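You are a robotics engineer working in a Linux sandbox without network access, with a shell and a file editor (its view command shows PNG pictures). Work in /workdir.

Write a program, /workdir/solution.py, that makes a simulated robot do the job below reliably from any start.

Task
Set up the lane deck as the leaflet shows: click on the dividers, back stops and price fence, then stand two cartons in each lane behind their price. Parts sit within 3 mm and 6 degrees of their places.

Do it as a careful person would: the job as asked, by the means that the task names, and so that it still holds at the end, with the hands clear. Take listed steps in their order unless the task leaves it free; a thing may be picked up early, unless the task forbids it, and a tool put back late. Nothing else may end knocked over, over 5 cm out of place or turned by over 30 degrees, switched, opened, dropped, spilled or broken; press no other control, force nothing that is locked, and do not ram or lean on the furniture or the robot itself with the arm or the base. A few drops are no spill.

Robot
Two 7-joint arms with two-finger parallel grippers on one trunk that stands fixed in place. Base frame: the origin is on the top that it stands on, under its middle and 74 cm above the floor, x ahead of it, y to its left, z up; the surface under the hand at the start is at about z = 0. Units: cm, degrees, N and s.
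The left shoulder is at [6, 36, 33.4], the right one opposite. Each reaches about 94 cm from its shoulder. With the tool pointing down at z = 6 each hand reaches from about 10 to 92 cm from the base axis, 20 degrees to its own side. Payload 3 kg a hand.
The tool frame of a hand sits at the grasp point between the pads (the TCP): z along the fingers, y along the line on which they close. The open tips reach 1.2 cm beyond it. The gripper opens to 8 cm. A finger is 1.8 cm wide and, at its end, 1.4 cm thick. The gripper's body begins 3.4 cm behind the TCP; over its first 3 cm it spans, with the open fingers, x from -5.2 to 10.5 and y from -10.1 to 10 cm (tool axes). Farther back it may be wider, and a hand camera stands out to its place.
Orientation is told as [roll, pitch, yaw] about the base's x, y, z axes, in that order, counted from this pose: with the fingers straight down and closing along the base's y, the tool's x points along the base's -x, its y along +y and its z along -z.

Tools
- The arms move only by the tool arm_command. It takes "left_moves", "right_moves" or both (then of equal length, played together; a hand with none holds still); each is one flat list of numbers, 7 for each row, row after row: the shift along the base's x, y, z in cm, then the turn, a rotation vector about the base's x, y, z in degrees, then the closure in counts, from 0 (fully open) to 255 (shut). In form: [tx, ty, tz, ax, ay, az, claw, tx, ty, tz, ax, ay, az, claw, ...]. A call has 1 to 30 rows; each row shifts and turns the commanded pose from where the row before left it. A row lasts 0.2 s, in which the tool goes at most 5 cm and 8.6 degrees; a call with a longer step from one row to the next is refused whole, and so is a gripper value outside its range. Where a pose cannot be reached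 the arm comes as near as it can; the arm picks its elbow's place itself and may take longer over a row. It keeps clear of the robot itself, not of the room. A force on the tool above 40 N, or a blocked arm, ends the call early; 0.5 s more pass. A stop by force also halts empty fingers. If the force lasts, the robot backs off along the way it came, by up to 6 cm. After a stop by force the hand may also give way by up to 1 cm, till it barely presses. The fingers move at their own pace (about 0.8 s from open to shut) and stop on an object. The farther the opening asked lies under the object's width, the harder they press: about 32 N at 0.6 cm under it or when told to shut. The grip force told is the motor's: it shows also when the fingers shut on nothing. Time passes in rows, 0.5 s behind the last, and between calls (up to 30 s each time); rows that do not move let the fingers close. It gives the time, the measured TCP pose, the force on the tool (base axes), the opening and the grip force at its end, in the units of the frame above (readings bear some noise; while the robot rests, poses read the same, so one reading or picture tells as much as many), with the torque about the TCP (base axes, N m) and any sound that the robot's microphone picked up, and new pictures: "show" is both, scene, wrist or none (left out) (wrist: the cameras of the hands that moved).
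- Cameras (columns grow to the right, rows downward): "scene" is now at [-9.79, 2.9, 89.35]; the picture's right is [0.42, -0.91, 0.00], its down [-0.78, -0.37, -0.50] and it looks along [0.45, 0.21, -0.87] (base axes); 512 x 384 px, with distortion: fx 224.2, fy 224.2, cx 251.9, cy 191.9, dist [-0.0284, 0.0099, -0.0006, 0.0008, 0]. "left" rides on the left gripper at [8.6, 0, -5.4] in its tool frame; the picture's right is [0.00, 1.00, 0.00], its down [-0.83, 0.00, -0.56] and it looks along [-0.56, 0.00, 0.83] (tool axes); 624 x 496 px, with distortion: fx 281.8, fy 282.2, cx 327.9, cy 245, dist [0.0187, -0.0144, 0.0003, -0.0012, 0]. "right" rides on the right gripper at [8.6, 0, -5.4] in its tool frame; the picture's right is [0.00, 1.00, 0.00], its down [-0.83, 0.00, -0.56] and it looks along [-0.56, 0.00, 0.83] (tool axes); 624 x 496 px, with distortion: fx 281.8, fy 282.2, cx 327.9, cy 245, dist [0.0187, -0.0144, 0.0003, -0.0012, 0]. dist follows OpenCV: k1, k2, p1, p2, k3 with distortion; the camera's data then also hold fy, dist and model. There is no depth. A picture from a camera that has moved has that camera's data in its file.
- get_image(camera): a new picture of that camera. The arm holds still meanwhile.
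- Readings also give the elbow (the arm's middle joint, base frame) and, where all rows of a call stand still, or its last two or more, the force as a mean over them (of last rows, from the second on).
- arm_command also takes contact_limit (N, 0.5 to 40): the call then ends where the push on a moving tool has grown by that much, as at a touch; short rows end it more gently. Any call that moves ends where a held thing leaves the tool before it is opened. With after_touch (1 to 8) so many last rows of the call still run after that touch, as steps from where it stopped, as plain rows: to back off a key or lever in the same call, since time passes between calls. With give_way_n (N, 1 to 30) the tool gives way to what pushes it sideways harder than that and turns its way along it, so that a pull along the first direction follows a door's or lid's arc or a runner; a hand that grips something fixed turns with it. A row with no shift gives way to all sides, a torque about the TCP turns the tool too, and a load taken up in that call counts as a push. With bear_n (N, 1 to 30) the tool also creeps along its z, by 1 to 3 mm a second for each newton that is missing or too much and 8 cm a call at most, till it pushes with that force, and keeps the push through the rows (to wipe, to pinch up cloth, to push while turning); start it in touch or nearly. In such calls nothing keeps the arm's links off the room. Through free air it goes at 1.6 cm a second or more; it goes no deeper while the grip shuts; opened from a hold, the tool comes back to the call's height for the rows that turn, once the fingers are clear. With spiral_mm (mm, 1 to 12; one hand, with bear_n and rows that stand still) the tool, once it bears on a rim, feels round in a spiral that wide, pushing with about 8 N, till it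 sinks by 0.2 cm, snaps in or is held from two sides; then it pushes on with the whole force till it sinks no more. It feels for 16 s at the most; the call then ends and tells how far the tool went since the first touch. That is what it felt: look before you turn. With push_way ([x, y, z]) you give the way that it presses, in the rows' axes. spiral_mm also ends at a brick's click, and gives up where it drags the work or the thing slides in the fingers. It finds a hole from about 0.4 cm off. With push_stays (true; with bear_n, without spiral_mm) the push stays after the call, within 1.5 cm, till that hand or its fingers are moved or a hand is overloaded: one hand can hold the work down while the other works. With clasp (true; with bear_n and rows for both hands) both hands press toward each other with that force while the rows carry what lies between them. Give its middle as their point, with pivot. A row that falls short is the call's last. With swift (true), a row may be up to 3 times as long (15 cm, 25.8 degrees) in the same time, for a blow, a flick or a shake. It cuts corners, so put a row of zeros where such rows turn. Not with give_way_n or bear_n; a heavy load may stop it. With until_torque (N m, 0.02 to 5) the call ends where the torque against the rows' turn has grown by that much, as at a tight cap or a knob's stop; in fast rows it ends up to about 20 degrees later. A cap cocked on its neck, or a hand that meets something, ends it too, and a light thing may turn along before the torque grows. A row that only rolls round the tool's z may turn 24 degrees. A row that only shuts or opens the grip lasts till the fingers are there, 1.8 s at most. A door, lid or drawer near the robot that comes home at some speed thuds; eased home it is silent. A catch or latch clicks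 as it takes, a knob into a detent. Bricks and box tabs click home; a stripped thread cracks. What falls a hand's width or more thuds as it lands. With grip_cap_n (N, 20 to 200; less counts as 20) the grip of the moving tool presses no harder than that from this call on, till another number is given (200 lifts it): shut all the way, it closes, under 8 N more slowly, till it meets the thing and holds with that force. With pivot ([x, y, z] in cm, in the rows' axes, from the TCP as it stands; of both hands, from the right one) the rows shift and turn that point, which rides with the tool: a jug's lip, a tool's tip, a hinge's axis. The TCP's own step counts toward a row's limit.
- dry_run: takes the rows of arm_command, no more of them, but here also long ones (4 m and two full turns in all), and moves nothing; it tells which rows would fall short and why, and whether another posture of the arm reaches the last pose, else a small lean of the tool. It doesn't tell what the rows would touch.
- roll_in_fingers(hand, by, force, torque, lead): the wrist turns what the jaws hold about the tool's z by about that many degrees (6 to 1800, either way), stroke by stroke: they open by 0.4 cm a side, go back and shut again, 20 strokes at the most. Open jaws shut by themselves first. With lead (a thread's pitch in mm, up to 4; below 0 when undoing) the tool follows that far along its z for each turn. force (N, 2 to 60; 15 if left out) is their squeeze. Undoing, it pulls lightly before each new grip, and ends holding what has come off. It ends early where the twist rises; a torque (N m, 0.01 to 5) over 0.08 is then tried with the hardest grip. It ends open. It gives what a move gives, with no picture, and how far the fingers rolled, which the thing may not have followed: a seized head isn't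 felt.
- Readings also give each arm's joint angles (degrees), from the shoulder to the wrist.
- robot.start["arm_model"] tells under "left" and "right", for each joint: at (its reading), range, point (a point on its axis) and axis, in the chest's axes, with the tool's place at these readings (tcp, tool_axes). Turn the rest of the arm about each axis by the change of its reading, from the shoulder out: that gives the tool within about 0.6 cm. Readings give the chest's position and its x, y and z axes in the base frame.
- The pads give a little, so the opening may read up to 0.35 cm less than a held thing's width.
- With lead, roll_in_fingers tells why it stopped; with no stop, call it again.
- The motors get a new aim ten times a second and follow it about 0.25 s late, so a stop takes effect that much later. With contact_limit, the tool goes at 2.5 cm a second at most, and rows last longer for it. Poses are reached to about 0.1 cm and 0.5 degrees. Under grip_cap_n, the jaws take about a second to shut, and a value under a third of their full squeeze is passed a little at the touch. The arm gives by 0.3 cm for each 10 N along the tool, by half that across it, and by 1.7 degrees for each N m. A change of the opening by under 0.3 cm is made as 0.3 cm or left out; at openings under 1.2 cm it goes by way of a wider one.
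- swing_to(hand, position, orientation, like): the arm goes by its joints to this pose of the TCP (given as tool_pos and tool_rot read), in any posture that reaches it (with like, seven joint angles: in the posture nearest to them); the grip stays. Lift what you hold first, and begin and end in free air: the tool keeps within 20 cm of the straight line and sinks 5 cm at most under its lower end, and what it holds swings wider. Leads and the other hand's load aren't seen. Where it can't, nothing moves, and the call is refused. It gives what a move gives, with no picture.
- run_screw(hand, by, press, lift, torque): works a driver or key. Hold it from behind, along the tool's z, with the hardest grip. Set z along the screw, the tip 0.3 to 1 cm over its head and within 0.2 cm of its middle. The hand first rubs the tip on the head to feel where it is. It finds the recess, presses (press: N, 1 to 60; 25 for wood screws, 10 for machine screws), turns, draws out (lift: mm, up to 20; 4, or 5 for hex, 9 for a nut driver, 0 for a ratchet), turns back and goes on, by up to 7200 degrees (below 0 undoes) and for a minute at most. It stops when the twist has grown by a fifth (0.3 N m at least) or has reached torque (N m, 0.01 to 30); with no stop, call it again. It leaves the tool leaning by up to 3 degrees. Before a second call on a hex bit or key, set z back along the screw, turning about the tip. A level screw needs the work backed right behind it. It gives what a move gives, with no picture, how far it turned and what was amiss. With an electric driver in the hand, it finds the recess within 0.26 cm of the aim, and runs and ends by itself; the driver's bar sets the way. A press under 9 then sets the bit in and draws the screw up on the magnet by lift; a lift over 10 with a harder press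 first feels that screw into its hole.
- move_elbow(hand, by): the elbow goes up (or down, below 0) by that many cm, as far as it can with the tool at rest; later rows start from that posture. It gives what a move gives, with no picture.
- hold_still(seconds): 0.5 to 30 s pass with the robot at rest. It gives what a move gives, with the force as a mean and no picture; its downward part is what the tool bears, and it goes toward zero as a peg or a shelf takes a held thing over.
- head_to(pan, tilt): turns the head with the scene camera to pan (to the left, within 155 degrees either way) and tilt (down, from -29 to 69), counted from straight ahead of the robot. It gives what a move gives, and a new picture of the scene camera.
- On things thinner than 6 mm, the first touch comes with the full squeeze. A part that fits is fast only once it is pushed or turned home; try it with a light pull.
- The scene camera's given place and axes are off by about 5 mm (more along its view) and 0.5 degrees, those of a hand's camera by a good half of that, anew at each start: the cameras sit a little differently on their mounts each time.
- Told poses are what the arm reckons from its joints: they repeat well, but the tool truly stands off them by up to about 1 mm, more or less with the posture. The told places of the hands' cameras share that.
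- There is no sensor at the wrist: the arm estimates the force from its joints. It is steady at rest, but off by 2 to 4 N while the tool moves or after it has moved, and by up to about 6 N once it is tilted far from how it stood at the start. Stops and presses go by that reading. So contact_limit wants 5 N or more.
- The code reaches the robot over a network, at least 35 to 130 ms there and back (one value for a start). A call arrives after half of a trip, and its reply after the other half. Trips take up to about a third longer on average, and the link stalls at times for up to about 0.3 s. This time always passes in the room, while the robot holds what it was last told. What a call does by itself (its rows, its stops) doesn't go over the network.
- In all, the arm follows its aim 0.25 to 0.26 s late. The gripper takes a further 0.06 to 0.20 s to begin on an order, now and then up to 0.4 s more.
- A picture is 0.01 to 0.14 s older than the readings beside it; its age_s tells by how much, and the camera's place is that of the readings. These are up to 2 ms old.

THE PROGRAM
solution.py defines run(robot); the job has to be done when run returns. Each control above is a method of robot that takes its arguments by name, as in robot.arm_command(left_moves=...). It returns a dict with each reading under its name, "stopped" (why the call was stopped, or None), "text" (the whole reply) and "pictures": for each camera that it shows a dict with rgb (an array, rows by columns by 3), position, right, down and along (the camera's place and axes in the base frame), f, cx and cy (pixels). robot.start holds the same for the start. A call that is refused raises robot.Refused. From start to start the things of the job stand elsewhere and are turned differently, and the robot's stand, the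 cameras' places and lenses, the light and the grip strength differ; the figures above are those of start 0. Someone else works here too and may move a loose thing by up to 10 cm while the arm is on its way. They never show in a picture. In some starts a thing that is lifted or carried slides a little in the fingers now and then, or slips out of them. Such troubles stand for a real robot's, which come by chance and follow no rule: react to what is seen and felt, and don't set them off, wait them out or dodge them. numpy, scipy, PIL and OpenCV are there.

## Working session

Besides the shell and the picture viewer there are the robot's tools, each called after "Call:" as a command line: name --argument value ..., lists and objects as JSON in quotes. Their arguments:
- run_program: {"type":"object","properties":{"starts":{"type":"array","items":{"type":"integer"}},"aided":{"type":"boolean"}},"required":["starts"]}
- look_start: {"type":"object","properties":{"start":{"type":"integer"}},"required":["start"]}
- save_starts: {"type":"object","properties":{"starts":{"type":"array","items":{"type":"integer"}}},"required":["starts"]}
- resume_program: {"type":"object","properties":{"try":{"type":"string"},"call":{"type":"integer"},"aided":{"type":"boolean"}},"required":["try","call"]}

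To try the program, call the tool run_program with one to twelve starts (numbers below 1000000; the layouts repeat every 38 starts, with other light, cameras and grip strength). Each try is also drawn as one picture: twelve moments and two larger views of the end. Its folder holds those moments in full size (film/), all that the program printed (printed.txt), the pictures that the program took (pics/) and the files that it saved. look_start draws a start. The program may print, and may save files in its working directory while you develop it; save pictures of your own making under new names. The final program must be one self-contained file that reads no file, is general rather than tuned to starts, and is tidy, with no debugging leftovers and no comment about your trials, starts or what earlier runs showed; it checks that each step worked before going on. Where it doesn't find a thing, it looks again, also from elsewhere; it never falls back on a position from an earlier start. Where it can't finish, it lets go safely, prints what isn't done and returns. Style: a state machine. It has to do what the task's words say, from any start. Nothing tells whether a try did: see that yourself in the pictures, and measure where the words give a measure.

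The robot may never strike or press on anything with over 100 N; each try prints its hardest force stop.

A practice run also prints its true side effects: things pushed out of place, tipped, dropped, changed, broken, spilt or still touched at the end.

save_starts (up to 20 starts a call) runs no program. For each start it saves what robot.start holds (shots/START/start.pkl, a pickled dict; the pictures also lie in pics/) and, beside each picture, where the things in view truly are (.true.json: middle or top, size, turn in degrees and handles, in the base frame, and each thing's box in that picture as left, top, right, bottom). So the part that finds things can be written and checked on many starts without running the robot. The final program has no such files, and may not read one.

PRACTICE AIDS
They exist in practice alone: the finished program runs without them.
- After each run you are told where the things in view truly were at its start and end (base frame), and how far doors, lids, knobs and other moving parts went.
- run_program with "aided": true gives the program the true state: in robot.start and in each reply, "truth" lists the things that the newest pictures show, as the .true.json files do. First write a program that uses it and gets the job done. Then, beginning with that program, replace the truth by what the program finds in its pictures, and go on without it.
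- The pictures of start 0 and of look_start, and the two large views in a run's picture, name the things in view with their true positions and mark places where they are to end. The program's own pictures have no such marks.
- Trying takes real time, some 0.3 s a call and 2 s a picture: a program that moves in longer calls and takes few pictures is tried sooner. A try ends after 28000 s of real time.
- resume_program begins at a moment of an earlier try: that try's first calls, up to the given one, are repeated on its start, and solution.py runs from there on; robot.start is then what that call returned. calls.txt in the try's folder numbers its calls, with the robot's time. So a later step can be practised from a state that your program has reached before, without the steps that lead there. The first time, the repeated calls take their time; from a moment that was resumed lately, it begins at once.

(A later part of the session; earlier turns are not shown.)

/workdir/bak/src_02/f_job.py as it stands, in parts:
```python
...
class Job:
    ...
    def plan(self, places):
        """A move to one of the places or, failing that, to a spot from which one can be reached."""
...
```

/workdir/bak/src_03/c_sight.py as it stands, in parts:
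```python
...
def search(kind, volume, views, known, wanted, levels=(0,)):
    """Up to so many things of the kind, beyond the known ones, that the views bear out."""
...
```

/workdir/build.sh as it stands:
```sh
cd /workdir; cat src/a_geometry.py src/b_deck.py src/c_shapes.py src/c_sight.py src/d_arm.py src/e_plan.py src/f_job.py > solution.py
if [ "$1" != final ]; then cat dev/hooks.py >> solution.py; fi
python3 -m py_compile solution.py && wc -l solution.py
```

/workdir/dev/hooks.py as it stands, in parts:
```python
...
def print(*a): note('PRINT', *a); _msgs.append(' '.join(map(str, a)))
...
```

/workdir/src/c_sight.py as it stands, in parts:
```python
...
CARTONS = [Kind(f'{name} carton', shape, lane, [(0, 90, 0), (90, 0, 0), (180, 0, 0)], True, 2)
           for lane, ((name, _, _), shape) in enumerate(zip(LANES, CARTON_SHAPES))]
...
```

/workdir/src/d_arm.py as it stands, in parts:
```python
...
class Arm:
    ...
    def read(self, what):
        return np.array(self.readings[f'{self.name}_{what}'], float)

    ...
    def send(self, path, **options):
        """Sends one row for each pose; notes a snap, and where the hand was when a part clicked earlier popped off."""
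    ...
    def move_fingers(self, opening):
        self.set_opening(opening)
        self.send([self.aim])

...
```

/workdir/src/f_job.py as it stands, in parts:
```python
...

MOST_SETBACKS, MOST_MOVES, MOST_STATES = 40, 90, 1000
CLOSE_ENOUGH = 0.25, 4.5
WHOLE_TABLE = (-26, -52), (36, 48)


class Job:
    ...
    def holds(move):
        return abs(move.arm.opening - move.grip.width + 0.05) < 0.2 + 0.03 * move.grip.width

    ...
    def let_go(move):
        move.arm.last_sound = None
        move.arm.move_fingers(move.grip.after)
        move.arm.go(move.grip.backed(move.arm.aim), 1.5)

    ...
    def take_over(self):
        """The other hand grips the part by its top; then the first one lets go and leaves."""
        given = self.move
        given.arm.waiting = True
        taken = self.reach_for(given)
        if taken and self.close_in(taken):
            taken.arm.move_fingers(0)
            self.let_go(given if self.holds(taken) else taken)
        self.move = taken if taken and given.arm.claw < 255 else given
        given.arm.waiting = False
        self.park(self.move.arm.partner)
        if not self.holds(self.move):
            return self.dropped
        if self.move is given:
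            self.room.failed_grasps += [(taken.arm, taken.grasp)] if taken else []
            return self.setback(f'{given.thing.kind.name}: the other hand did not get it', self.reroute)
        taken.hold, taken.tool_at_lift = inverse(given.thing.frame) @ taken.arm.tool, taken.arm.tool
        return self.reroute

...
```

View /workdir/runs/043_start105/film.png

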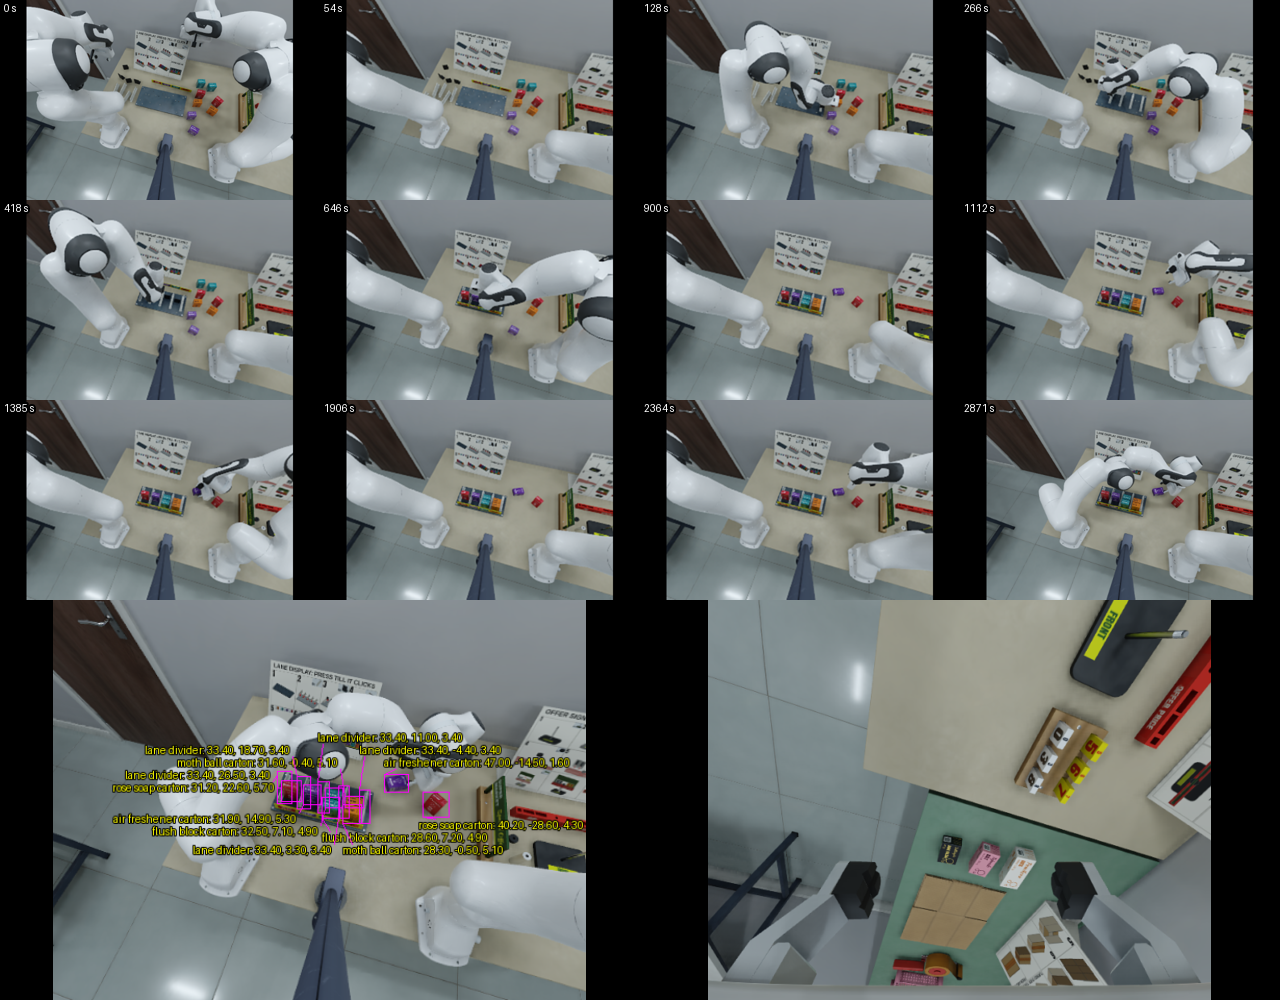

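```bash
cd /workdir && grep -v TRUTH runs/043_start105/notes.txt | sed -n '698,716p;745,826p' | grep -v "agree update" | cut -c1-250; grep TRUTH runs/043_start105/notes.txt | grep -i air | sed -n '1,400p' | tail -3 | cut -c1-400
```

```text
  PLAN Move left air freshener carton [ 15.26 -14.96   3.9 ] -> front air freshener carton [28.37 14.94  1.4 ] grip [0.  0.  7.9] 5.5 z [ 0.26  0.   -0.97] cost 10.8 cpu 1.1
STATE approach 
  #436 arm_c left rows=22 t=700.0 [15.29, -15.04, 12.84] [0.2, 14.9, -15.1] F [0.7, 3.5, -1.3] w 6.85 e 60.9 q [98, 19, -22, 127, 28, 46, 41]
  #437 picture 78 left
   agree approach air freshener carton [ 15.2  -14.89   3.9 ] 0.99 1.00 
  #438 arm_c left rows=2 t=701.6 [15.23, -14.86, 10.85] [0.3, 14.9, -15.7] F [0.9, 1.0, -0.7] w 6.85 e 60.09 q [98, 21, -20, 127, 30, 44, 39]
  #439 arm_c left rows=6 t=703.3 [15.23, -14.91, 7.86] [0.2, 14.9, -15.8] F [0.5, 3.2, -0.5] w 6.85 e 58.79 q [96, 25, -18, 126, 32, 42, 36]
STATE grip 
  #440 arm_c left rows=1 t=705.0 [15.24, -14.91, 7.89] [0.3, 14.9, -15.7] F [1.2, 3.7, -0.9] w 5.34 e 58.79 q [96, 25, -18, 126, 32, 42, 36]
STATE carry 
  #441 arm_c left rows=21 t=708.9 [24.1, 5.09, 19.86] [0.6, 14.6, -4.8] F [-1.3, 2.3, -1.3] w 0.0 e 65.61 q [87, -18, -33, 156, 2, 49, 50] HEARD thud STOPPED stopped in row 16 (left hand): the held thing left the tool; the commanded pose is now the m
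    TEXT left joints allow a turn about the tool's z of: [300.0, -70.0] | heard: thud | stopped in row 16 (left hand): the held thing left the tool; the commanded pose is now the measured one
STATE dropped 
  #442 arm_c left rows=1 t=710.2 [24.11, 5.1, 19.84] [0.5, 14.7, -4.8] F [-1.2, 2.2, -1.2] w 6.22 e 65.61 q [87, -18, -33, 156, 2, 49, 50]
  #443 arm_c left rows=4 t=711.6 [24.12, 5.09, 24.83] [0.4, 14.6, -4.8] F [-0.8, 2.3, -1.3] w 6.22 e 65.21 q [84, -24, -30, 153, 0, 58, 53]
PRINT air freshener carton: it slipped from the fingers
STATE search_near 
  #445 arm_c left rows=3 t=713.0 [30.03, 1.0, 25.85] [-0.1, 30.2, 0.1] F [0.4, 2.7, -1.7] w 8.01 e 65.4 q [88, -5, -40, 133, 20, 72, 38]
  #446 picture 79 left
  PLAN Handover left air freshener carton [16.44  2.52  1.6 ] -> None [ 44.   -10.03  10.63] grip [-1.6  0.   0.9] 5.5 z [1. 0. 0.] cost 7.9 cpu 5.2
STATE approach 
  #463 arm_c left rows=21 t=750.2 [19.43, 2.01, 8.04] [0.0, 0.2, -9.3] F [1.0, 2.0, -0.9] w 6.8 e 64.21 q [89, 5, -18, 162, 8, 14, 54]
  #464 picture 84 left
   agree approach air freshener carton [16.38  2.55  1.6 ] 0.97 1.00 
  #465 arm_c left rows=2 t=751.7 [19.32, 2.09, 6.23] [-0.1, 0.1, -9.3] F [0.9, 1.5, 1.4] w 6.8 e 63.29 q [91, 10, -18, 161, 17, 10, 47]
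  #466 arm_c left rows=6 t=753.4 [19.37, 2.1, 3.23] [-0.1, 0.1, -9.3] F [0.0, 1.5, -1.7] w 6.8 e 61.38 q [83, 16, -8, 159, 26, 6, 40]
STATE grip 
  #467 arm_c left rows=1 t=755.1 [19.37, 2.11, 3.24] [0.0, 0.0, -9.3] F [0.0, 1.7, -1.6] w 5.34 e 61.41 q [84, 16, -9, 159, 26, 6, 40]
STATE carry 
  #468 arm_c left rows=24 t=760.9 [44.0, -9.09, 12.27] [-1.2, 59.6, 88.8] F [0.4, 1.8, 0.5] w 5.34 e 58.31 q [75, 28, -34, 129, 118, 55, 36]
STATE aim 
  #469 picture 85 left
  AIM air freshener carton slide [-0.16  0.07 -0.02  0.02 -0.59 -0.08] deck [0. 0. 0. 0. 0. 0.]
STATE take_over 
  #472 arm_c right rows=28 t=769.0 [43.87, -16.19, 20.82] [-0.3, -61.3, 90.1] F [2.0, 0.4, 6.1] w 6.77 e 42.91 q [92, -70, -99, 159, -26, 20, -74]
  #473 move_ right rows=0 t=771.8 [43.89, -16.17, 20.93] [-0.1, -61.0, 89.9] F [2.5, 1.4, 3.4] w 6.77 e 65.1 q [74, -10, -65, 153, 76, 53, -142]
  #474 picture 86 right
  #475 arm_c right rows=2 t=775.8 [43.9, -14.97, 19.46] [-0.7, -59.7, 90.5] F [1.2, -0.4, 4.7] w 6.77 e 65.2 q [77, -5, -65, 152, 81, 54, -145]
  #476 arm_c right rows=7 t=777.7 [43.9, -13.57, 16.6] [-0.7, -59.7, 90.5] F [2.4, 0.2, 5.7] w 6.77 e 64.29 q [77, 7, -63, 151, 91, 63, -150]
  #477 arm_c right rows=1 t=779.4 [43.97, -13.54, 16.61] [0.2, -59.6, 89.6] F [2.7, 0.1, 5.2] w 4.81 e 64.22 q [77, 8, -63, 150, 91, 63, -149] HEARD crack
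  #478 arm_c right rows=1 t=780.3 [43.97, -13.53, 16.61] [0.2, -59.6, 90.1] F [1.6, 0.1, 5.0] w 6.21 e 64.2 q [77, 8, -63, 150, 90, 63, -149]
  #479 arm_c right rows=4 t=781.7 [43.91, -16.02, 21.05] [0.1, -59.6, 90.1] F [3.1, 1.4, 1.5] w 6.21 e 65.0 q [76, -12, -65, 153, 74, 50, -140]
  #481 arm_c right rows=16 t=785.7 [47.96, -28.04, 43.31] [-0.2, 0.0, 0.0] F [-1.8, 0.5, 1.3] w 8.01 e 65.4 q [-6, -25, 14, 128, 6, 76, 6]
  #482 swing right rows=0 t=786.9 [48.02, -27.98, 43.42] [-0.2, -0.1, 0.0] F [-1.9, -1.1, 1.9] w 8.01 e 65.6 q [10, -24, 1, 128, 0, 76, 11]
  #484 arm_c right rows=20 t=791.6 [11.99, -89.95, 39.28] [0.4, 0.2, -70.0] F [-1.9, 0.3, 2.3] w 8.01 e 65.29 q [-22, -6, -60, 113, -5, 71, -10]
  #485 swing right rows=0 t=792.9 [12.07, -89.89, 39.25] [0.2, 0.1, -70.0] F [-1.9, -1.3, 3.7] w 8.01 e 64.39 q [-2, -15, -76, 113, -15, 72, -2]
STATE dropped 
  #486 arm_c left rows=1 t=793.9 [43.97, -9.07, 12.27] [-0.4, 59.7, 89.4] F [0.6, 1.9, 1.0] w 6.22 e 58.29 q [75, 27, -33, 129, 118, 55, 36] HEARD thud
  #487 arm_c left rows=4 t=795.3 [43.98, -4.75, 14.76] [-0.6, 59.8, 89.3] F [-0.5, 1.8, 1.1] w 6.22 e 60.7 q [75, 20, -38, 136, 113, 56, 35]
PRINT air freshener carton: it slipped from the fingers
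STATE search_near 
  #489 arm_c left rows=15 t=799.0 [47.23, -11.85, 26.92] [-0.1, 19.7, -0.5] F [0.2, 2.9, -1.9] w 8.01 e 56.8 q [77, 32, -40, 89, 32, 84, 29]
  #490 picture 87 left
  #492 arm_c left rows=30 t=806.0 [46.3, -15.78, 21.15] [-0.1, -2.5, 141.8] F [-0.1, 0.9, -2.0] w 8.01 e 57.81 q [59, 27, -8, 99, 5, 57, -169]
  #493 arm_c left rows=3 t=807.1 [46.39, -16.21, 20.69] [0.0, -4.8, 120.2] F [0.8, 1.5, 0.1] w 8.01 e 56.91 q [56, 29, -4, 95, 1, 60, -188]
  #494 picture 88 left
  #496 arm_c left rows=30 t=814.2 [40.12, -13.19, 20.71] [0.1, -4.7, -18.8] F [0.8, 0.4, -0.6] w 8.01 e 60.8 q [96, 21, -42, 118, 16, 44, 26]
  #497 arm_c left rows=4 t=815.5 [39.11, -12.82, 20.65] [-0.1, -5.0, 9.9] F [0.8, 3.0, -0.7] w 8.01 e 60.7 q [102, 22, -47, 119, 16, 45, 56]
  #498 picture 89 left
  #500 arm_c left rows=11 t=818.7 [42.24, -7.31, 20.66] [-0.2, -5.2, -70.6] F [0.1, 3.1, -0.6] w 8.01 e 62.78 q [83, 12, -34, 126, 14, 39, -31]
  #501 picture 90 left
  #503 arm_c left rows=11 t=821.8 [48.2, -9.46, 20.66] [-0.1, -5.0, -149.9] F [-0.5, 2.5, -0.5] w 8.01 e 59.6 q [67, 23, -23, 109, 17, 53, -115]
  #504 picture 91 left
STATE choose 24
  #506 arm_c left rows=30 t=834.0 [13.16, 86.56, 38.73] [-0.2, 0.0, 63.2] F [-0.8, 2.2, -1.4] w 8.01 e 64.2 q [-11, -21, -64, 119, -20, 72, -3]
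  #507 arm_c left rows=1 t=835.0 [11.95, 90.08, 39.43] [0.2, 0.2, 70.5] F [-1.3, 1.1, -1.4] w 8.01 e 64.7 q [-4, -12, -75, 112, -13, 72, -4]
  #508 swing left rows=0 t=835.9 [11.96, 90.12, 39.4] [0.2, 0.2, 70.4] F [-0.3, 2.0, -1.4] w 8.01 e 64.39 q [-1, -15, -77, 112, -15, 72, -2]
  PLAN Move right air freshener carton [ 46.77 -14.62   1.6 ] -> None [ 48.38 -12.9    0.  ] grip [-0.8  0.   3.9] 5.5 z [ 0.87  0.   -0.5 ] cost 2.6 cpu 1.3
STATE approach 
  #511 arm_c right rows=30 t=844.0 [47.45, -16.97, 20.18] [0.4, -29.9, 108.2] F [0.4, -0.2, 3.1] w 6.8 e 59.7 q [102, -34, -88, 145, -7, 39, -88]
  #512 arm_c right rows=7 t=845.9 [47.54, -16.98, 6.68] [0.4, -29.9, 108.1] F [0.8, 0.4, 4.3] w 6.8 e 54.3 q [130, -41, -121, 144, -15, 22, -90]
  #513 move_ right rows=0 t=847.6 [47.64, -17.04, 6.68] [0.2, -30.1, 108.1] F [0.0, -1.0, 2.4] w 6.8 e 59.41 q [154, -25, -137, 142, 33, 25, -124]
  #514 picture 92 right
   agree approach rose soap carton [ 40.15 -28.49   4.25] 0.00 0.00 
   agree approach air freshener carton [ 46.74 -14.68   1.6 ] 0.74 1.00 
  #515 arm_c right rows=2 t=849.2 [47.25, -16.07, 4.9] [0.4, -30.0, 108.5] F [0.8, -0.9, 2.9] w 6.8 e 57.91 q [154, -30, -136, 142, 28, 21, -122]
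  #516 arm_c right rows=6 t=851.0 [46.81, -14.75, 2.46] [0.3, -30.0, 108.6] F [1.7, -0.9, 4.8] w 6.8 e 54.9 q [151, -38, -135, 142, 16, 15, -113]
STATE grip 
  #517 arm_c right rows=1 t=852.6 [46.81, -14.75, 2.47] [0.2, -30.0, 108.6] F [1.4, -0.8, 4.8] w 4.85 e 55.0 q [151, -37, -135, 142, 16, 15, -113]
  #518 arm_c right rows=1 t=853.6 [46.81, -14.75, 2.46] [0.2, -30.0, 108.6] F [1.3, -1.0, 4.7] w 6.24 e 55.0 q [151, -38, -135, 142, 16, 15, -113]
  #519 arm_c right rows=4 t=854.9 [47.57, -17.08, 6.78] [0.2, -29.9, 108.6] F [0.4, -0.2, 0.1] w 6.24 e 58.09 q [142, -30, -128, 144, 17, 22, -114]
PRINT air freshener carton: the grip missed it
STATE search_near 
  #521 arm_c right rows=20 t=859.6 [47.98, -27.95, 43.4] [0.3, 0.1, 0.0] F [-1.8, -0.7, -0.4] w 8.01 e 56.3 q [113, 53, -126, 125, 41, 93, -25]
    TRUTH approach air freshener carton off(tool) [ 0.12  0.2  -0.07] tilt 90 yaw 25.0 mine -17.0 FAR
    TRUTH approach air freshener carton off(tool) [ 0.09  0.27 -0.05] tilt 90 yaw 25.0 mine -78.5 FAR
    TRUTH approach air freshener carton off(tool) [ 0.07 -0.2  -0.04] tilt 90 yaw 25.0 mine 79.5 FAR
```

```bash
cd /workdir && grep -n "grip_cap\|def move_fingers\|def set_opening" -A0 src/*.py; sed -n '/def send/,/def can_follow/p' src/d_arm.py | head -120; grep -l crack runs/0[234]*/notes.txt; grep -n "#47[5-8]\|#467 \|#440 " runs/043_start105/calls.txt | head; sed -n '477,479p' runs/043_start105/calls.txt | cut -c1-300
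```

```text
src/d_arm.py:237:    def set_opening(self, opening):
--
src/d_arm.py:241:    def move_fingers(self, opening):
    def send(self, path, **options):
        """Sends one row for each pose; notes a snap, and where the hand was when a part clicked earlier popped off."""
        reply = self.robot.arm_command(**{f'{self.name}_moves': self.rows(path)}, **options)
        self.readings.update(reply)
        fell_short = 'out of reach' in reply['text'] and np.greater(apart(self.tool, path[-1]), (0.3, 2)).any()
        self.halted = bool(reply['stopped']) or fell_short
        for sound in re.findall(r'\b(snap|pop)', str(reply.get('heard'))):
            if sound == 'pop' and self.last_sound != 'snap':
                self.pops += [part for tool in (self.aim, *path) for part in tool @ hand_boxes(self.opening)]
            self.last_sound = sound
        self.aim = self.tool if self.halted else path[-1]

    def follow(self, path, **options):
        """Goes along the poses through free air; false if the arm was halted on the way."""
        for at in range(0, len(path), 30):
            self.send(path[at:at + 30], **options)
            if self.halted:
                return False
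            # What the arm stands off its aim is made up for in the next rows; small misses would only make it hunt.
            distance, angle = apart(self.aim, self.tool)
            if distance < 0.5 and angle < 1.0 or at + 30 >= len(path):
                placed, turned = (self.tool if off else self.aim for off in (distance > 0.07, angle > 0.55))
                self.aim = pose(placed[:3, 3], turned[:3, :3])
        return True

    def go(self, target, pace=3.8, **options):
        return self.follow(line(self.aim, target, pace), **options)

    def can_follow(self, path):
runs/043_start105/notes.txt
477 779.4 s arm_command
478 780.3 s arm_command
479 781.7 s arm_command
```

```bash
cd /workdir && cat > tmp/q64.py <<'EOF'
import glob,re
for f in sorted(glob.glob('runs/0[2-4]*/notes.txt')):
    L=open(f).read().split('\n'); plan=None
    for i,l in enumerate(L):
        if 'PLAN' in l: plan=l
        if l.startswith('STATE take_over') and 'carton' in plan:
            out=[]
            for m in L[i+1:i+25]:
                if m.startswith('STATE'): break
                if 'rows=1 ' in m and len(out)<2: out.append(re.sub(r't=.*F ','F ',m.strip()).split(' e ')[0]+(' HEARD'+m.split('HEARD')[1][:10] if 'HEARD' in m else ''))
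            print(f[5:-10],plan.split()[3],re.search(r'grip.*z \[.*?\]',plan).group(0),out)
EOF
python3 -m tmp.q64
```

```text
023_start18 rose grip [-1.4  0.   0.9] 5.5 z [1. 0. 0.] ['#1287 arm_c left rows=1 F [-2.1, -1.6, 1.4] w 5.49', '#1288 arm_c right rows=1 F [-0.6, -4.7, -0.1] w 6.17']
028_start15 moth grip [0.  1.7 0.9] 3.0 z [ 0. -1.  0.] ['#636 arm_c right rows=1 F [-0.5, 0.5, 0.6] w 4.25', '#640 arm_c right rows=1 F [-2.3, 0.0, -0.5] w 2.95']
030_start32 rose grip [-1.4  0.   0.9] 5.5 z [1. 0. 0.] ['#365 arm_c right rows=1 F [-0.6, -2.7, 0.9] w 5.47', '#366 arm_c left rows=1 F [4.6, -1.3, 1.4] w 6.15']
034_start78 moth grip [ 0.  -1.7  0.9] 3.0 z [0.   0.97 0.26] ['#487 arm_c left rows=1 F [-5.0, 1.1, 1.2] w 2.96', '#488 arm_c right rows=1 F [4.1, -1.3, 2.9] w 3.67']
037_start80 flush grip [0.  1.7 0.9] 3.6 z [ 0.   -0.87  0.5 ] []
037_start80 flush grip [-0.04  1.96  0.9 ] 3.6 z [-0.01 -0.86  0.5 ] ['#476 arm_c right rows=1 F [-1.1, -9.9, 7.9] w 0.0', '#477 arm_c right rows=1 F [-0.4, 0.0, 1.2] w 6.25']
037_start80 flush grip [-0.03  1.92  1.  ] 3.6 z [-0.01 -0.82  0.57] ['#497 arm_c right rows=1 F [0.5, -13.2, 0.7] w 0.0', '#498 arm_c right rows=1 F [0.5, -1.4, 1.0] w 6.18']
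041_start101 moth grip [ 0.  -1.7  0.9] 3.0 z [0.   0.97 0.26] ['#548 arm_c left rows=1 F [-0.8, 2.7, 1.5] w 2.96', '#549 arm_c right rows=1 F [3.5, 1.1, 1.8] w 3.68']
043_start105 air grip [-1.6  0.   0.9] 5.5 z [1. 0. 0.] ['#477 arm_c right rows=1 F [2.7, 0.1, 5.2] w 4.81 HEARD crack', '#478 arm_c right rows=1 F [1.6, 0.1, 5.0] w 6.21']
```

```bash
cd /workdir && sed -n '/def rows/,/def send/p;/def set_opening/,$p' src/d_arm.py; python3 - <<'EOF'
import pickle,glob,re
print(open('/workdir/dev/hooks.py').read()[:3800])
EOF
for r in 043_start105 030_start32 023_start18 043_start102 043_start103 043_start104 041_start101; do echo $r $(grep -A1 "STATE grip" runs/$r/notes.txt | grep -o " w [0-9.]*" | tr -d 'w\n'); done
```

```text
    def rows(self, path):
        return [value for a, b in zip([self.aim, *path], path) for value in (*step_between(a, b).tolist(), self.claw)]

    def send(self, path, **options):
    def set_opening(self, opening):
        """Sets the opening that the fingers go to with the next rows."""
        self.claw = int(np.clip(round(255 * (1 - opening / FULL_OPENING)), 0, 255))

    def move_fingers(self, opening):
        self.set_opening(opening)
        self.send([self.aim])

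    def press(self):
        """From a light touch, pushes down harder and harder till a snap is heard, giving way to the sides."""
        for depth in (0.48, *[0.16] * 6):
            aside = 0.012 * self.read('ft_force')[:2] * (depth < 0.4)
            self.send(line(self.aim, shift(*aside, -depth) @ self.aim, 0.16))
            if self.last_sound == 'snap' or self.halted or self.read('ft_force')[2] > 25:
                break
        self.ease()

    def feel_round(self):
        """Bears down in a spiral till the load sinks in."""
        self.send([self.aim] * 3, bear_n=20, spiral_mm=4, push_way=[0, 0, -1])
        self.aim = self.tool
        self.ease()

    def ease(self):
        """Takes the downward push off the tool."""
        self.send([raised(self.aim, self.tool[2, 3] - self.aim[2, 3])])

    def raise_elbow(self):
        """Brings the elbow back over the hand, with the tool at rest."""
        sag = self.chain.forward(self.joints[None] - self.drift)[1][0, 3, 2] - self.read('elbow')[2]
        if sag > 2:
            self.readings.update(self.robot.move_elbow(hand=self.name, by=sag))

    def swing(self, tool, joints):
        """Goes to the pose in the posture nearest to these joint angles; this needs free air all round."""
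        if np.abs(self.joints - joints).max() > 15:
            angles = Rotation.from_matrix((tool @ TOOL_DOWN)[:3, :3]).as_euler('xyz', degrees=True)
            try:
                self.readings.update(self.robot.swing_to(hand=self.name, position=tool[:3, 3].tolist(),
                                                         orientation=angles.tolist(), like=joints.tolist()))
                self.aim = self.tool
            except self.robot.Refused:
                print(f'the {self.name} arm keeps its posture')

    def untwist(self):
        """Rises as nearly straight as the joints let it, and swings into the plain posture."""
        for _ in range(int((self.ready[2, 3] - self.tool[2, 3]) / 3)):
            self.send([raised(self.aim, 3)], contact_limit=12)
        if self.tool[2, 3] > 30:
            self.swing(self.ready, self.chain.solve([self.ready])[0][0])

    def tuck(self):
        """Turns the shoulder to face ahead, which leaves the other hand the most room in front of it."""
        plain = self.joints - self.drift
        turn = plain[0] + 8 * self.side * self.chain.sense
        self.swing(self.tool, plain + turn * np.array([-1, 0, 1, 0, 0, 0, 0]))

    def picture(self, deck):
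        picture = self.robot.get_image(camera=self.name)['pictures'][self.name]
        view = View(picture, self.mount, self.tool @ hand_boxes(self.opening)[:7])
        if self.table is not None:
            classify(view, self.table, deck)
        return view


# ======== development hooks (never part of the final file)
import pickle as _pk, builtins as _b, time as _t, traceback as _tb
np.set_printoptions(suppress=True, linewidth=250, precision=2)
_notes = open('notes.txt', 'w'); _msgs = []; _pics = []; _states = []
def note(*a): _b.print(*a, file=_notes, flush=True)
def print(*a): note('PRINT', *a); _msgs.append(' '.join(map(str, a)))
class _Spy:
    def __init__(s, r): s._r = r; s.start = r.start; s.Refused = r.Refused; s.n = 0; s.job = None
    def __getattr__(s, name):
        f = getattr(s._r, name)
        def call(**kw):
            s.n += 1
            if s.n > 1500 or _t.process_time() > 900: raise RuntimeError('dev cap')
            try: r = f(**kw)
            except s.Refused as e: note('  #%d %s REFUSED %s' % (s.n, name, e)); raise
            if name == 'dry_run':
                if 'every row is in reach' not in r['text']: note('  #%d dry_run %s' % (s.n, r['text'][:400].replace('\n', ' ')))
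            elif name in ('get_image', 'head_to'):
                h = kw.get('camera', 'scene'); j = s.job; a = j.arms[h == 'right']; p = dict(r['pictures'][h])
                p['rgb'] = cv2.imencode('.png', p['rgb'])[1]
                _pics.append(dict(n=s.n, name=s.state if h != 'scene' else 'scene', arm=h, pic=p, tool=a.tool, opening=a.opening, truth=r.get('truth'), mount=a.mount, table=a.table,
                                  deck=j.room and j.room.deck, things=j.room and [(t.kind.name, t.frame.copy(), t.place and t.place.name) for t in j.room.others()],
                                  move=j.move and (j.room.things.index(j.move.thing) if j.move.thing in j.room.things else -1, j.move.hold, j.move.goal, j.move.arm.name)))
                note('  #%d picture %d %s' % (s.n, len(_pics) - 1, h))
            else:
                h = kw.get('hand') or ('left' if 'left_moves' in kw else 'right')
                note('  #%d %s %s rows=%d t=%.1f' % (s.n, name[:5], h, len(kw.get(h + '_moves', [])) // 7, r['time']), r[h + '_tool_pos'], r[h + '_tool_rot'], 'F', r[h + '_ft_force'], 'w', r[h + '_gripper_width'],
                     'e', r[h + '_elbow'][2], 'q', np.round(r[h + '_joint angles']).astype(int).tolist(), *(['HEARD', r['heard']] if r.get('heard') else []), *(['STOPPED', r['stopped']] if r['stopped'] else []))
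                if 'spiral_mm' in kw or r['stopped'] or 'out of reach' in r['text']: note('    TEXT', ' | '.join(l for l in r['text'].split('\n') if not l.startswith(('left_', 'right_', 'chest', 'head', 'time'))))
            m = s.job.move
            if m and r.get('truth') and s.state in ('carry', 'aim', 'click', 'stand', 'release', 'approach', 'grip') and name != 'dry_run':
                tool = m.arm.tool
                fr = m.thing.frame if s.state in ('approach', 'grip', 'release') else tool @ inverse(m.hold); mid = moved(fr, m.thing.kind.shape.middle)
                c = [o for o in r['truth'] if m.thing.kind.name in o['name']]
                if c and name == 'get_image':
                    o = min(c, key=lambda o: np.linalg.norm(o['centre'] - mid)); d = (o['centre'] - mid) @ tool[:3, :3]
                    note('    TRUTH', s.state, m.thing.kind.name, 'off(tool)', d, 'tilt', o['tilt'], 'yaw', o['yaw'], 'mine %.1f' % wrap(np.degrees(np.arctan2(fr[1, 0], fr[0, 0])) - 90), 'FAR' if np.linalg.norm(d) > .3 or o['tilt'] > 1 else '')
            return r
        return call
def _wrap(name):
    f = getattr(Job, name)
    def g(self):
        self.robot.state = name; t = _t.process_time(); m = self.move; before = m and m.hold
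        if name in ('choose', 'reroute'): _states.append(dict(name=name, n=self.robot.n, deck=self.room.deck, clutter=self.room.clutter, readings={k: v for k, v in self.readings.items() if k not in ('pictures', 'truth')}, things=[(t.kind.name, 
043_start105 0.26 0.26 0.26 0.24 0.26 0.26 0.36 0.36 0.36 0.36 0.36 0.26 5.47 5.46 5.34 5.46 5.47 5.46 5.34 5.34 4.85 4.83 4.81 4.83 4.85 4.81 4.83 4.83 4.85 4.81 4.81 4.83 4.85 4.83 4.81 4.81 4.85 4.83 4.81 4.85 4.85 4.83 4.81 4.85 4.85 4.83 4.83 4.85 4.85 4.83 4.81
030_start32 0.24 0.24 0.24 0.24 0.24 0.31 0.34 0.34 0.34 0.24 5.47 5.47 3.09 2.79 5.47 5.47 5.44 5.47 5.41 5.3 5.47
023_start18 0.25 0.25 0.25 0.25 0.22 0.25 0.37 0.37 4.12 0.37 4.12 0.34 4.12 0.25 5.49 5.46 5.36 5.46 5.49 5.46 5.49 5.49 5.49 5.46 5.49 5.52 5.49 5.49 5.49 5.49 5.49 5.49 5.49 5.52 5.49 5.49 5.49 5.49 5.49 5.52 5.49 5.49 5.49 5.52 5.49 5.49 5.49 5.49 5.49 5.49 5.49 5.49 5.49 5.49 5.49 5.49 5.49 5.49 5.49 5.52 5.49 5.49 5.49 5.49 5.77 5.49 5.46 5.49 5.49 5.49 5.49 5.49 5.46 5.49 5.49 5.49 5.49 5.49 5.49 5.52
043_start102 0.23 0.23 0.23 0.23 0.23 0.32 0.34 0.34 0.34 0.23 5.46 5.44 5.31 5.46 5.46 5.44 5.31 5.46
043_start103 0.25 0.25 0.25 0.25 0.25 0.34 0.34 0.34 0.34 4.1 0.25 5.45 5.45 5.34 5.45 5.47 5.45 5.34 5.32 5.45
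043_start104 0.26 0.23 0.26 0.26 0.26 0.36 0.36 4.12 4.12 4.12 0.26 5.48 5.45 3.07 5.45 5.48 5.35 2.97 5.45 5.35 5.45
041_start101 0.24 0.84 0.24 0.24 0.24 0.24 0.24 0.36 0.36 0.36 4.12 0.36 0.24 5.48 5.44 5.44 5.36 5.48 5.48 2.98 5.44 5.34 5.48
```

```bash
cd /workdir && cat > tmp/q65.py <<'EOF'
import glob,re
for f in sorted(glob.glob('runs/0[34]*/notes.txt')):
    L=open(f).read().split('\n'); plan=None
    for i,l in enumerate(L):
        if 'PLAN' in l: plan=l
        if l.startswith('STATE dropped'):
            arm=L[i+1].split()[2]
            prev=[m for m in L[:i] if re.match(r'  #\d+ (arm_c|move_) '+arm,m)][-1]
            w=float(re.search(r' w ([\d.]+)',prev).group(1))
            st=[m for m in L[:i] if m.startswith('STATE')][-1]
            if w>0.05: print(f[5:-10],plan.split()[1:5],re.search(r'grip.*z \[',plan).group(0),w,st,prev.split('t=')[1][:30])
EOF
python3 -m tmp.q65; cat > tmp/e21.py <<'EOF'
from dev.sub import *
sub(A,'''    def press(self):''','''    def cap_grip(self, force):
        self.send([self.aim], grip_cap_n=force)

    def press(self):''')
sub(J,'''            taken.arm.move_fingers(0)
            self.let_go(given if self.holds(taken) else taken)
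''','''            gentle = self.arms if given.thing.kind in CARTONS else []
            for arm in gentle:
                arm.cap_grip(GENTLE_GRIP)
            taken.arm.move_fingers(0)
            self.let_go(given if self.holds(taken) else taken)
            for arm in gentle:
                arm.cap_grip(FREE_GRIP)
''')
sub(J,'''        """The other hand grips the part by its top; then the first one lets go and leaves."""''','''        """The other hand grips the part by its top, and the first one leaves; two full grips would crush a carton."""''')
sub(J,"CLOSE_ENOUGH = 0.25, 4.5\n","CLOSE_ENOUGH = 0.25, 4.5\nGENTLE_GRIP, FREE_GRIP = 20, 200\n")
sub(J,"MOST_STATES = 40, 90","MOST_STATES = 30, 90")
sub(H,"'w', r[h + '_gripper_width'],","'w', r[h + '_gripper_width'], 'g', r['left_grip_force'], r['right_grip_force'],")
EOF
python3 -m tmp.e21 && sh build.sh && awk 'length>120' src/*.py; grep -n "STATE choose 2[2-4]" runs/043_start105/notes.txt; python3 -m dev.resume 043_start105 23
```

```text
034_start94 ['Move', 'right', 'air', 'freshener'] grip [0.  0.  7.6] 5.5 z [ 0.59 STATE carry  680.2 [43.65, -25.91, 14.79] [
039_start89 ['Move', 'left', 'air', 'freshener'] grip [0.  0.  6.5] 5.5 z [ 0.65 STATE carry  743.3 [25.82, -18.06, 16.4] [0
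040_start93 ['Move', 'left', 'moth', 'ball'] grip [0.  0.  7.5] 5.5 z [ 1.48 STATE carry  498.0 [35.62, -27.11, 17.26] [
040_start93 ['Move', 'right', 'moth', 'ball'] grip [0.  0.  7.5] 5.5 z [ 0.2 STATE carry  667.8 [34.26, -19.52, 19.53] [
040_start96 ['Move', 'left', 'air', 'freshener'] grip [0.  0.  7.9] 5.5 z [ 0.5 STATE carry  791.3 [25.32, -35.75, 19.4] [0
041_start135 ['Move', 'left', 'divider', '[24.14'] grip [-2.   0.   3.1] 0.3 z [ 1.01 STATE carry  241.5 [30.45, 21.56, 6.76] [1.
041_start160 ['Move', 'right', 'flush', 'block'] grip [0.  0.  5.7] 5.5 z [ 1.64 STATE carry  623.2 [45.69, 13.05, 16.7] [-0
042_start135 ['Move', 'right', 'rose', 'soap'] grip [0.  0.  8.6] 5.5 z [ 4.2 STATE carry  1070.0 [37.76, -25.69, 21.66] 
043_start105 ['Handover', 'left', 'air', 'freshener'] grip [-1.6  0.   0.9] 5.5 z [ 5.34 STATE take_over  760.9 [44.0, -9.09, 12.27] [-1
2408 solution.py
729:STATE choose 22
777:STATE choose 23
841:STATE choose 24
resume at call 460
```

Call:
resume_program --try "043_start105" --call 460 --aided true

```text
start 105: the program ran to its end; ended at 888 s after 80 calls; force stops 0; side effects: none; picture: runs/044_start105/film.png
truly, at the start (base frame, cm): rose soap carton middle [43.2, -15.8, 4.3], turned -90.0 degrees; rose soap carton middle [40.2, -28.6, 4.3], turned -125.0 degrees; air freshener carton middle [25.1, -12.0, 3.9], turned -75.0 degrees; air freshener carton middle [15.3, -15.0, 3.9], turned -106.0 degrees; flush block carton middle [53.4, -15.1, 3.5], turned -76.0 degrees; flush block carton middle [52.2, -23.5, 3.5], turned -76.0 degrees; moth ball carton middle [35.7, -14.7, 3.7], turned -78.0 degrees; moth ball carton middle [32.4, -25.6, 3.7], turned -111.0 degrees; lane divider middle [21.8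, 53.7, 2.0], turned -95.0 degrees; lane divider middle [31.4, 47.8, 2.0], turned -85.0 degrees; lane divider middle [33.0, 42.6, 2.0], turned -92.0 degrees; lane divider middle [27.1, 37.5, 2.0], turned -100.0 degrees; lane divider middle [31.8, 33.0, 2.0], turned -91.0 degrees; back stop middle [45.1, 48.2, 2.8], turned -115.0 degrees; back stop middle [43.8, 33.9, 2.8], turned -94.0 degrees; back stop middle [55.4, 48.7, 2.8], turned -68.0 degrees
truly, at the end (base frame, cm): rose soap carton middle [31.2, 22.6, 5.7], turned -90.0 degrees; rose soap carton middle [28.2, 22.7, 5.7], turned -90.0 degrees; air freshener carton middle [31.9, 14.9, 5.3], turned -90.0 degrees; air freshener carton middle [28.3, 14.8, 5.3], turned 90.0 degrees; flush block carton middle [32.5, 7.1, 4.9], turned -90.0 degrees; flush block carton middle [28.6, 7.2, 4.9], turned -90.0 degrees; moth ball carton middle [31.6, -0.4, 5.1], turned -90.0 degrees; moth ball carton middle [28.3, -0.5, 5.1], turned -89.0 degrees; lane divider middle [33.4, 26.5, 3.4], turned -90.0 degrees; lane divider middle [33.4, 3.3, 3.4], turned -90.0 degrees; lane divider middle [33.4, -4.4, 3.4], turned 90.0 degrees; lane divider middle [33.4, 18.7, 3.4], turned -90.0 degrees; lane divider middle [33.4, 11.0, 3.4], turned -90.0 degrees; price fence middle [25.8, 11.0, 3.1], turned -90.0 degrees; zero tile middle [29.0, -89.0, 3.7], turned -90.0 degrees; three tile middle [29.0, -94.0, 3.7], turned -90.0 degrees
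the lane deck is set up cpu 26
```

```bash
cd /workdir && sh build.sh; grep -v "agree\|TRUTH" runs/044_start105/notes.txt | sed -n 1,45p | cut -c1-190
```

```text
2408 solution.py
STATE choose 0
  PLAN Handover left air freshener carton [16.44  2.52  1.6 ] -> None [ 44.   -10.03  10.63] grip [-1.6  0.   0.9] 5.5 z [1. 0. 0.] cost 7.9 cpu 6.0
STATE approach 
  #3 arm_c left rows=21 t=747.6 [19.39, 2.04, 8.25] [-0.1, 0.0, -9.0] F [0.5, 2.9, 0.5] w 6.8 g 0.1 0.0 e 64.31 q [89, 4, -19, 162, 6, 14, 55]
  #4 picture 0 left
  #5 arm_c left rows=2 t=749.2 [19.33, 2.03, 6.24] [-0.1, 0.0, -8.6] F [0.4, 1.5, -0.8] w 6.8 g 0.1 0.1 e 63.3 q [91, 10, -18, 161, 17, 10, 48]
  #6 arm_c left rows=7 t=751.2 [19.45, 2.11, 3.28] [-0.1, 0.0, -8.6] F [-0.1, 2.2, -0.9] w 6.8 g 0.1 0.0 e 61.49 q [83, 16, -8, 159, 25, 5, 41]
STATE grip 
  #7 arm_c left rows=1 t=752.8 [19.44, 2.12, 3.28] [0.0, 0.0, -8.6] F [-0.1, 2.1, -0.7] w 5.32 g 34.9 0.1 e 61.51 q [83, 16, -8, 159, 25, 6, 41]
STATE carry 
  #8 arm_c left rows=24 t=758.6 [43.95, -8.98, 12.13] [-0.2, 59.6, 90.0] F [0.9, 2.0, 1.7] w 5.32 g 35.4 0.0 e 58.21 q [76, 28, -34, 130, 119, 55, 36]
STATE aim 
  #9 picture 1 left
  AIM air freshener carton slide [-0.09  0.06 -0.07 -0.01 -0.69 -0.07] deck [0. 0. 0. 0. 0. 0.]
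STATE take_over 
  #12 arm_c right rows=28 t=767.2 [43.9, -16.16, 20.88] [0.2, -61.1, 90.2] F [2.1, 0.7, 3.5] w 6.77 g 35.1 0.1 e 43.1 q [92, -70, -99, 159, -25, 21, -74]
  #13 move_ right rows=0 t=769.9 [43.91, -16.2, 20.93] [0.1, -61.0, 90.1] F [2.5, 0.2, 3.7] w 6.77 g 35.7 0.0 e 64.9 q [78, -12, -69, 153, 74, 51, -141]
  #14 picture 2 right
  #15 arm_c right rows=2 t=774.3 [43.86, -15.11, 19.3] [-0.4, -60.0, 90.6] F [2.4, -0.1, 3.4] w 6.77 g 35.4 0.2 e 65.1 q [82, -5, -71, 152, 81, 55, -145]
  #16 arm_c right rows=7 t=776.3 [43.89, -13.5, 16.61] [-0.4, -60.0, 90.6] F [1.5, 0.6, 5.1] w 6.77 g 35.9 0.1 e 64.09 q [82, 10, -68, 150, 92, 65, -150]
  #17 arm_c left rows=1 t=777.5 [43.9, -8.99, 12.17] [-0.4, 59.9, 89.7] F [-0.3, 2.0, 0.0] w 5.37 g 22.1 0.0 e 58.31 q [75, 28, -34, 130, 119, 55, 36]
  #18 arm_c right rows=1 t=778.3 [43.87, -13.49, 16.58] [-0.3, -60.0, 90.5] F [1.2, 0.6, 5.1] w 6.77 g 22.5 0.1 e 64.09 q [82, 10, -68, 150, 92, 65, -150]
  #19 arm_c right rows=1 t=779.6 [43.92, -13.49, 16.59] [-0.4, -60.0, 90.5] F [2.1, 1.0, 4.8] w 5.37 g 21.0 18.1 e 64.0 q [82, 10, -68, 150, 92, 65, -150]
  #20 arm_c left rows=1 t=780.6 [43.87, -9.04, 12.21] [-0.3, 59.4, 89.7] F [-0.2, 2.7, 1.1] w 6.24 g 0.1 19.1 e 58.29 q [76, 27, -34, 130, 118, 55, 36]
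  #21 arm_c left rows=4 t=782.0 [43.88, -4.7, 14.68] [-0.4, 59.5, 89.7] F [0.1, 1.4, -0.9] w 6.24 g 0.1 18.8 e 60.8 q [74, 20, -36, 136, 113, 55, 35]
  #22 arm_c left rows=1 t=782.7 [43.89, -4.72, 14.67] [-0.3, 59.4, 89.7] F [0.1, 1.5, -0.9] w 6.24 g 0.0 18.7 e 60.8 q [74, 20, -36, 136, 113, 55, 35]
  #23 arm_c right rows=1 t=784.0 [43.9, -13.48, 16.56] [-0.4, -60.0, 90.5] F [1.7, 0.9, 4.7] w 5.36 g 0.1 34.4 e 64.0 q [82, 10, -68, 150, 92, 65, -150]
  #25 arm_c left rows=30 t=790.7 [11.92, 89.97, 39.39] [-0.3, 0.2, 70.0] F [-0.5, 2.7, -1.3] w 8.01 g 0.0 34.2 e 59.91 q [10, -36, -78, 110, -36, 80, 12]
  #26 move_ left rows=0 t=792.1 [12.03, 89.98, 39.42] [-0.2, 0.0, 70.0] F [-0.7, 1.7, -1.1] w 8.01 g 0.0 34.3 e 64.89 q [-7, -11, -73, 113, -11, 71, -5]
  #27 swing left rows=0 t=793.0 [12.03, 89.98, 39.46] [-0.1, 0.0, 70.1] F [-0.5, 1.7, -1.3] w 8.01 g 0.2 34.6 e 64.59 q [-3, -14, -75, 112, -14, 72, -3]
STATE reroute 1
  PLAN Move right air freshener carton [ 43.88 -11.93  13.87] -> None [ 48.38 -12.9    0.  ] grip [0.01 0.   7.01] 5.5 z [-0.5   0.   -0.86] cost 1.5 cpu 0.2
STATE carry 
  #29 arm_c right rows=19 t=797.7 [48.37, -12.82, 8.69] [0.1, -30.3, -180.0] F [-1.1, -0.9, 2.9] w 5.36 g 0.1 34.0 e 53.78 q [73, 41, -52, 116, 43, 76, -185]
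  #30 move_ right rows=0 t=799.2 [48.37, -12.8, 8.74] [0.1, -30.2, -179.9] F [-0.2, -0.3, 1.6] w 5.36 g 0.1 34.3 e 57.5 q [45, 29, -21, 118, 24, 66, -172]
STATE aim 
  #31 picture 3 right
  AIM air freshener carton slide [-0.15 -0.09  0.07  0.05 -0.04 -0.02] deck [-0.06  0.03  0.    0.    0.    0.  ]
STATE stand 
  #32 arm_c right rows=1 t=801.5 [48.52, -12.96, 8.81] [0.1, -30.3, -179.9] F [-0.3, 0.0, 1.9] w 5.36 g 0.0 34.2 e 57.5 q [45, 29, -21, 118, 24, 66, -172]
  #33 arm_c right rows=2 t=802.4 [48.52, -12.9, 8.26] [0.1, -30.3, -179.9] F [-0.1, -0.9, 2.8] w 5.36 g 0.0 33.6 e 57.2 q [45, 29, -21, 118, 24, 66, -172]
  #34 arm_c right rows=5 t=804.0 [48.5, -12.98, 6.92] [-0.1, -30.2, -179.8] F [-1.5, -1.1, 5.8] w 5.36 g 0.0 34.3 e 56.59 q [44, 31, -20, 118, 25, 64, -173]
STATE release 
  #35 arm_c right rows=1 t=805.4 [48.42, -13.01, 6.8] [-0.1, -30.2, -179.8] F [-1.2, -1.7, 4.0] w 6.15 g 0.1 0.1 e 56.6 q [44, 31, -20, 118, 25, 64, -173]
  #36 arm_c right rows=4 t=806.8 [48.38, -12.97, 11.86] [-0.1, -30.2, -179.8] F [-2.3, -0.7, 0.4] w 6.15 g 0.2 0.1 e 59.02 q [45, 24, -21, 119, 22, 68, -170]
```

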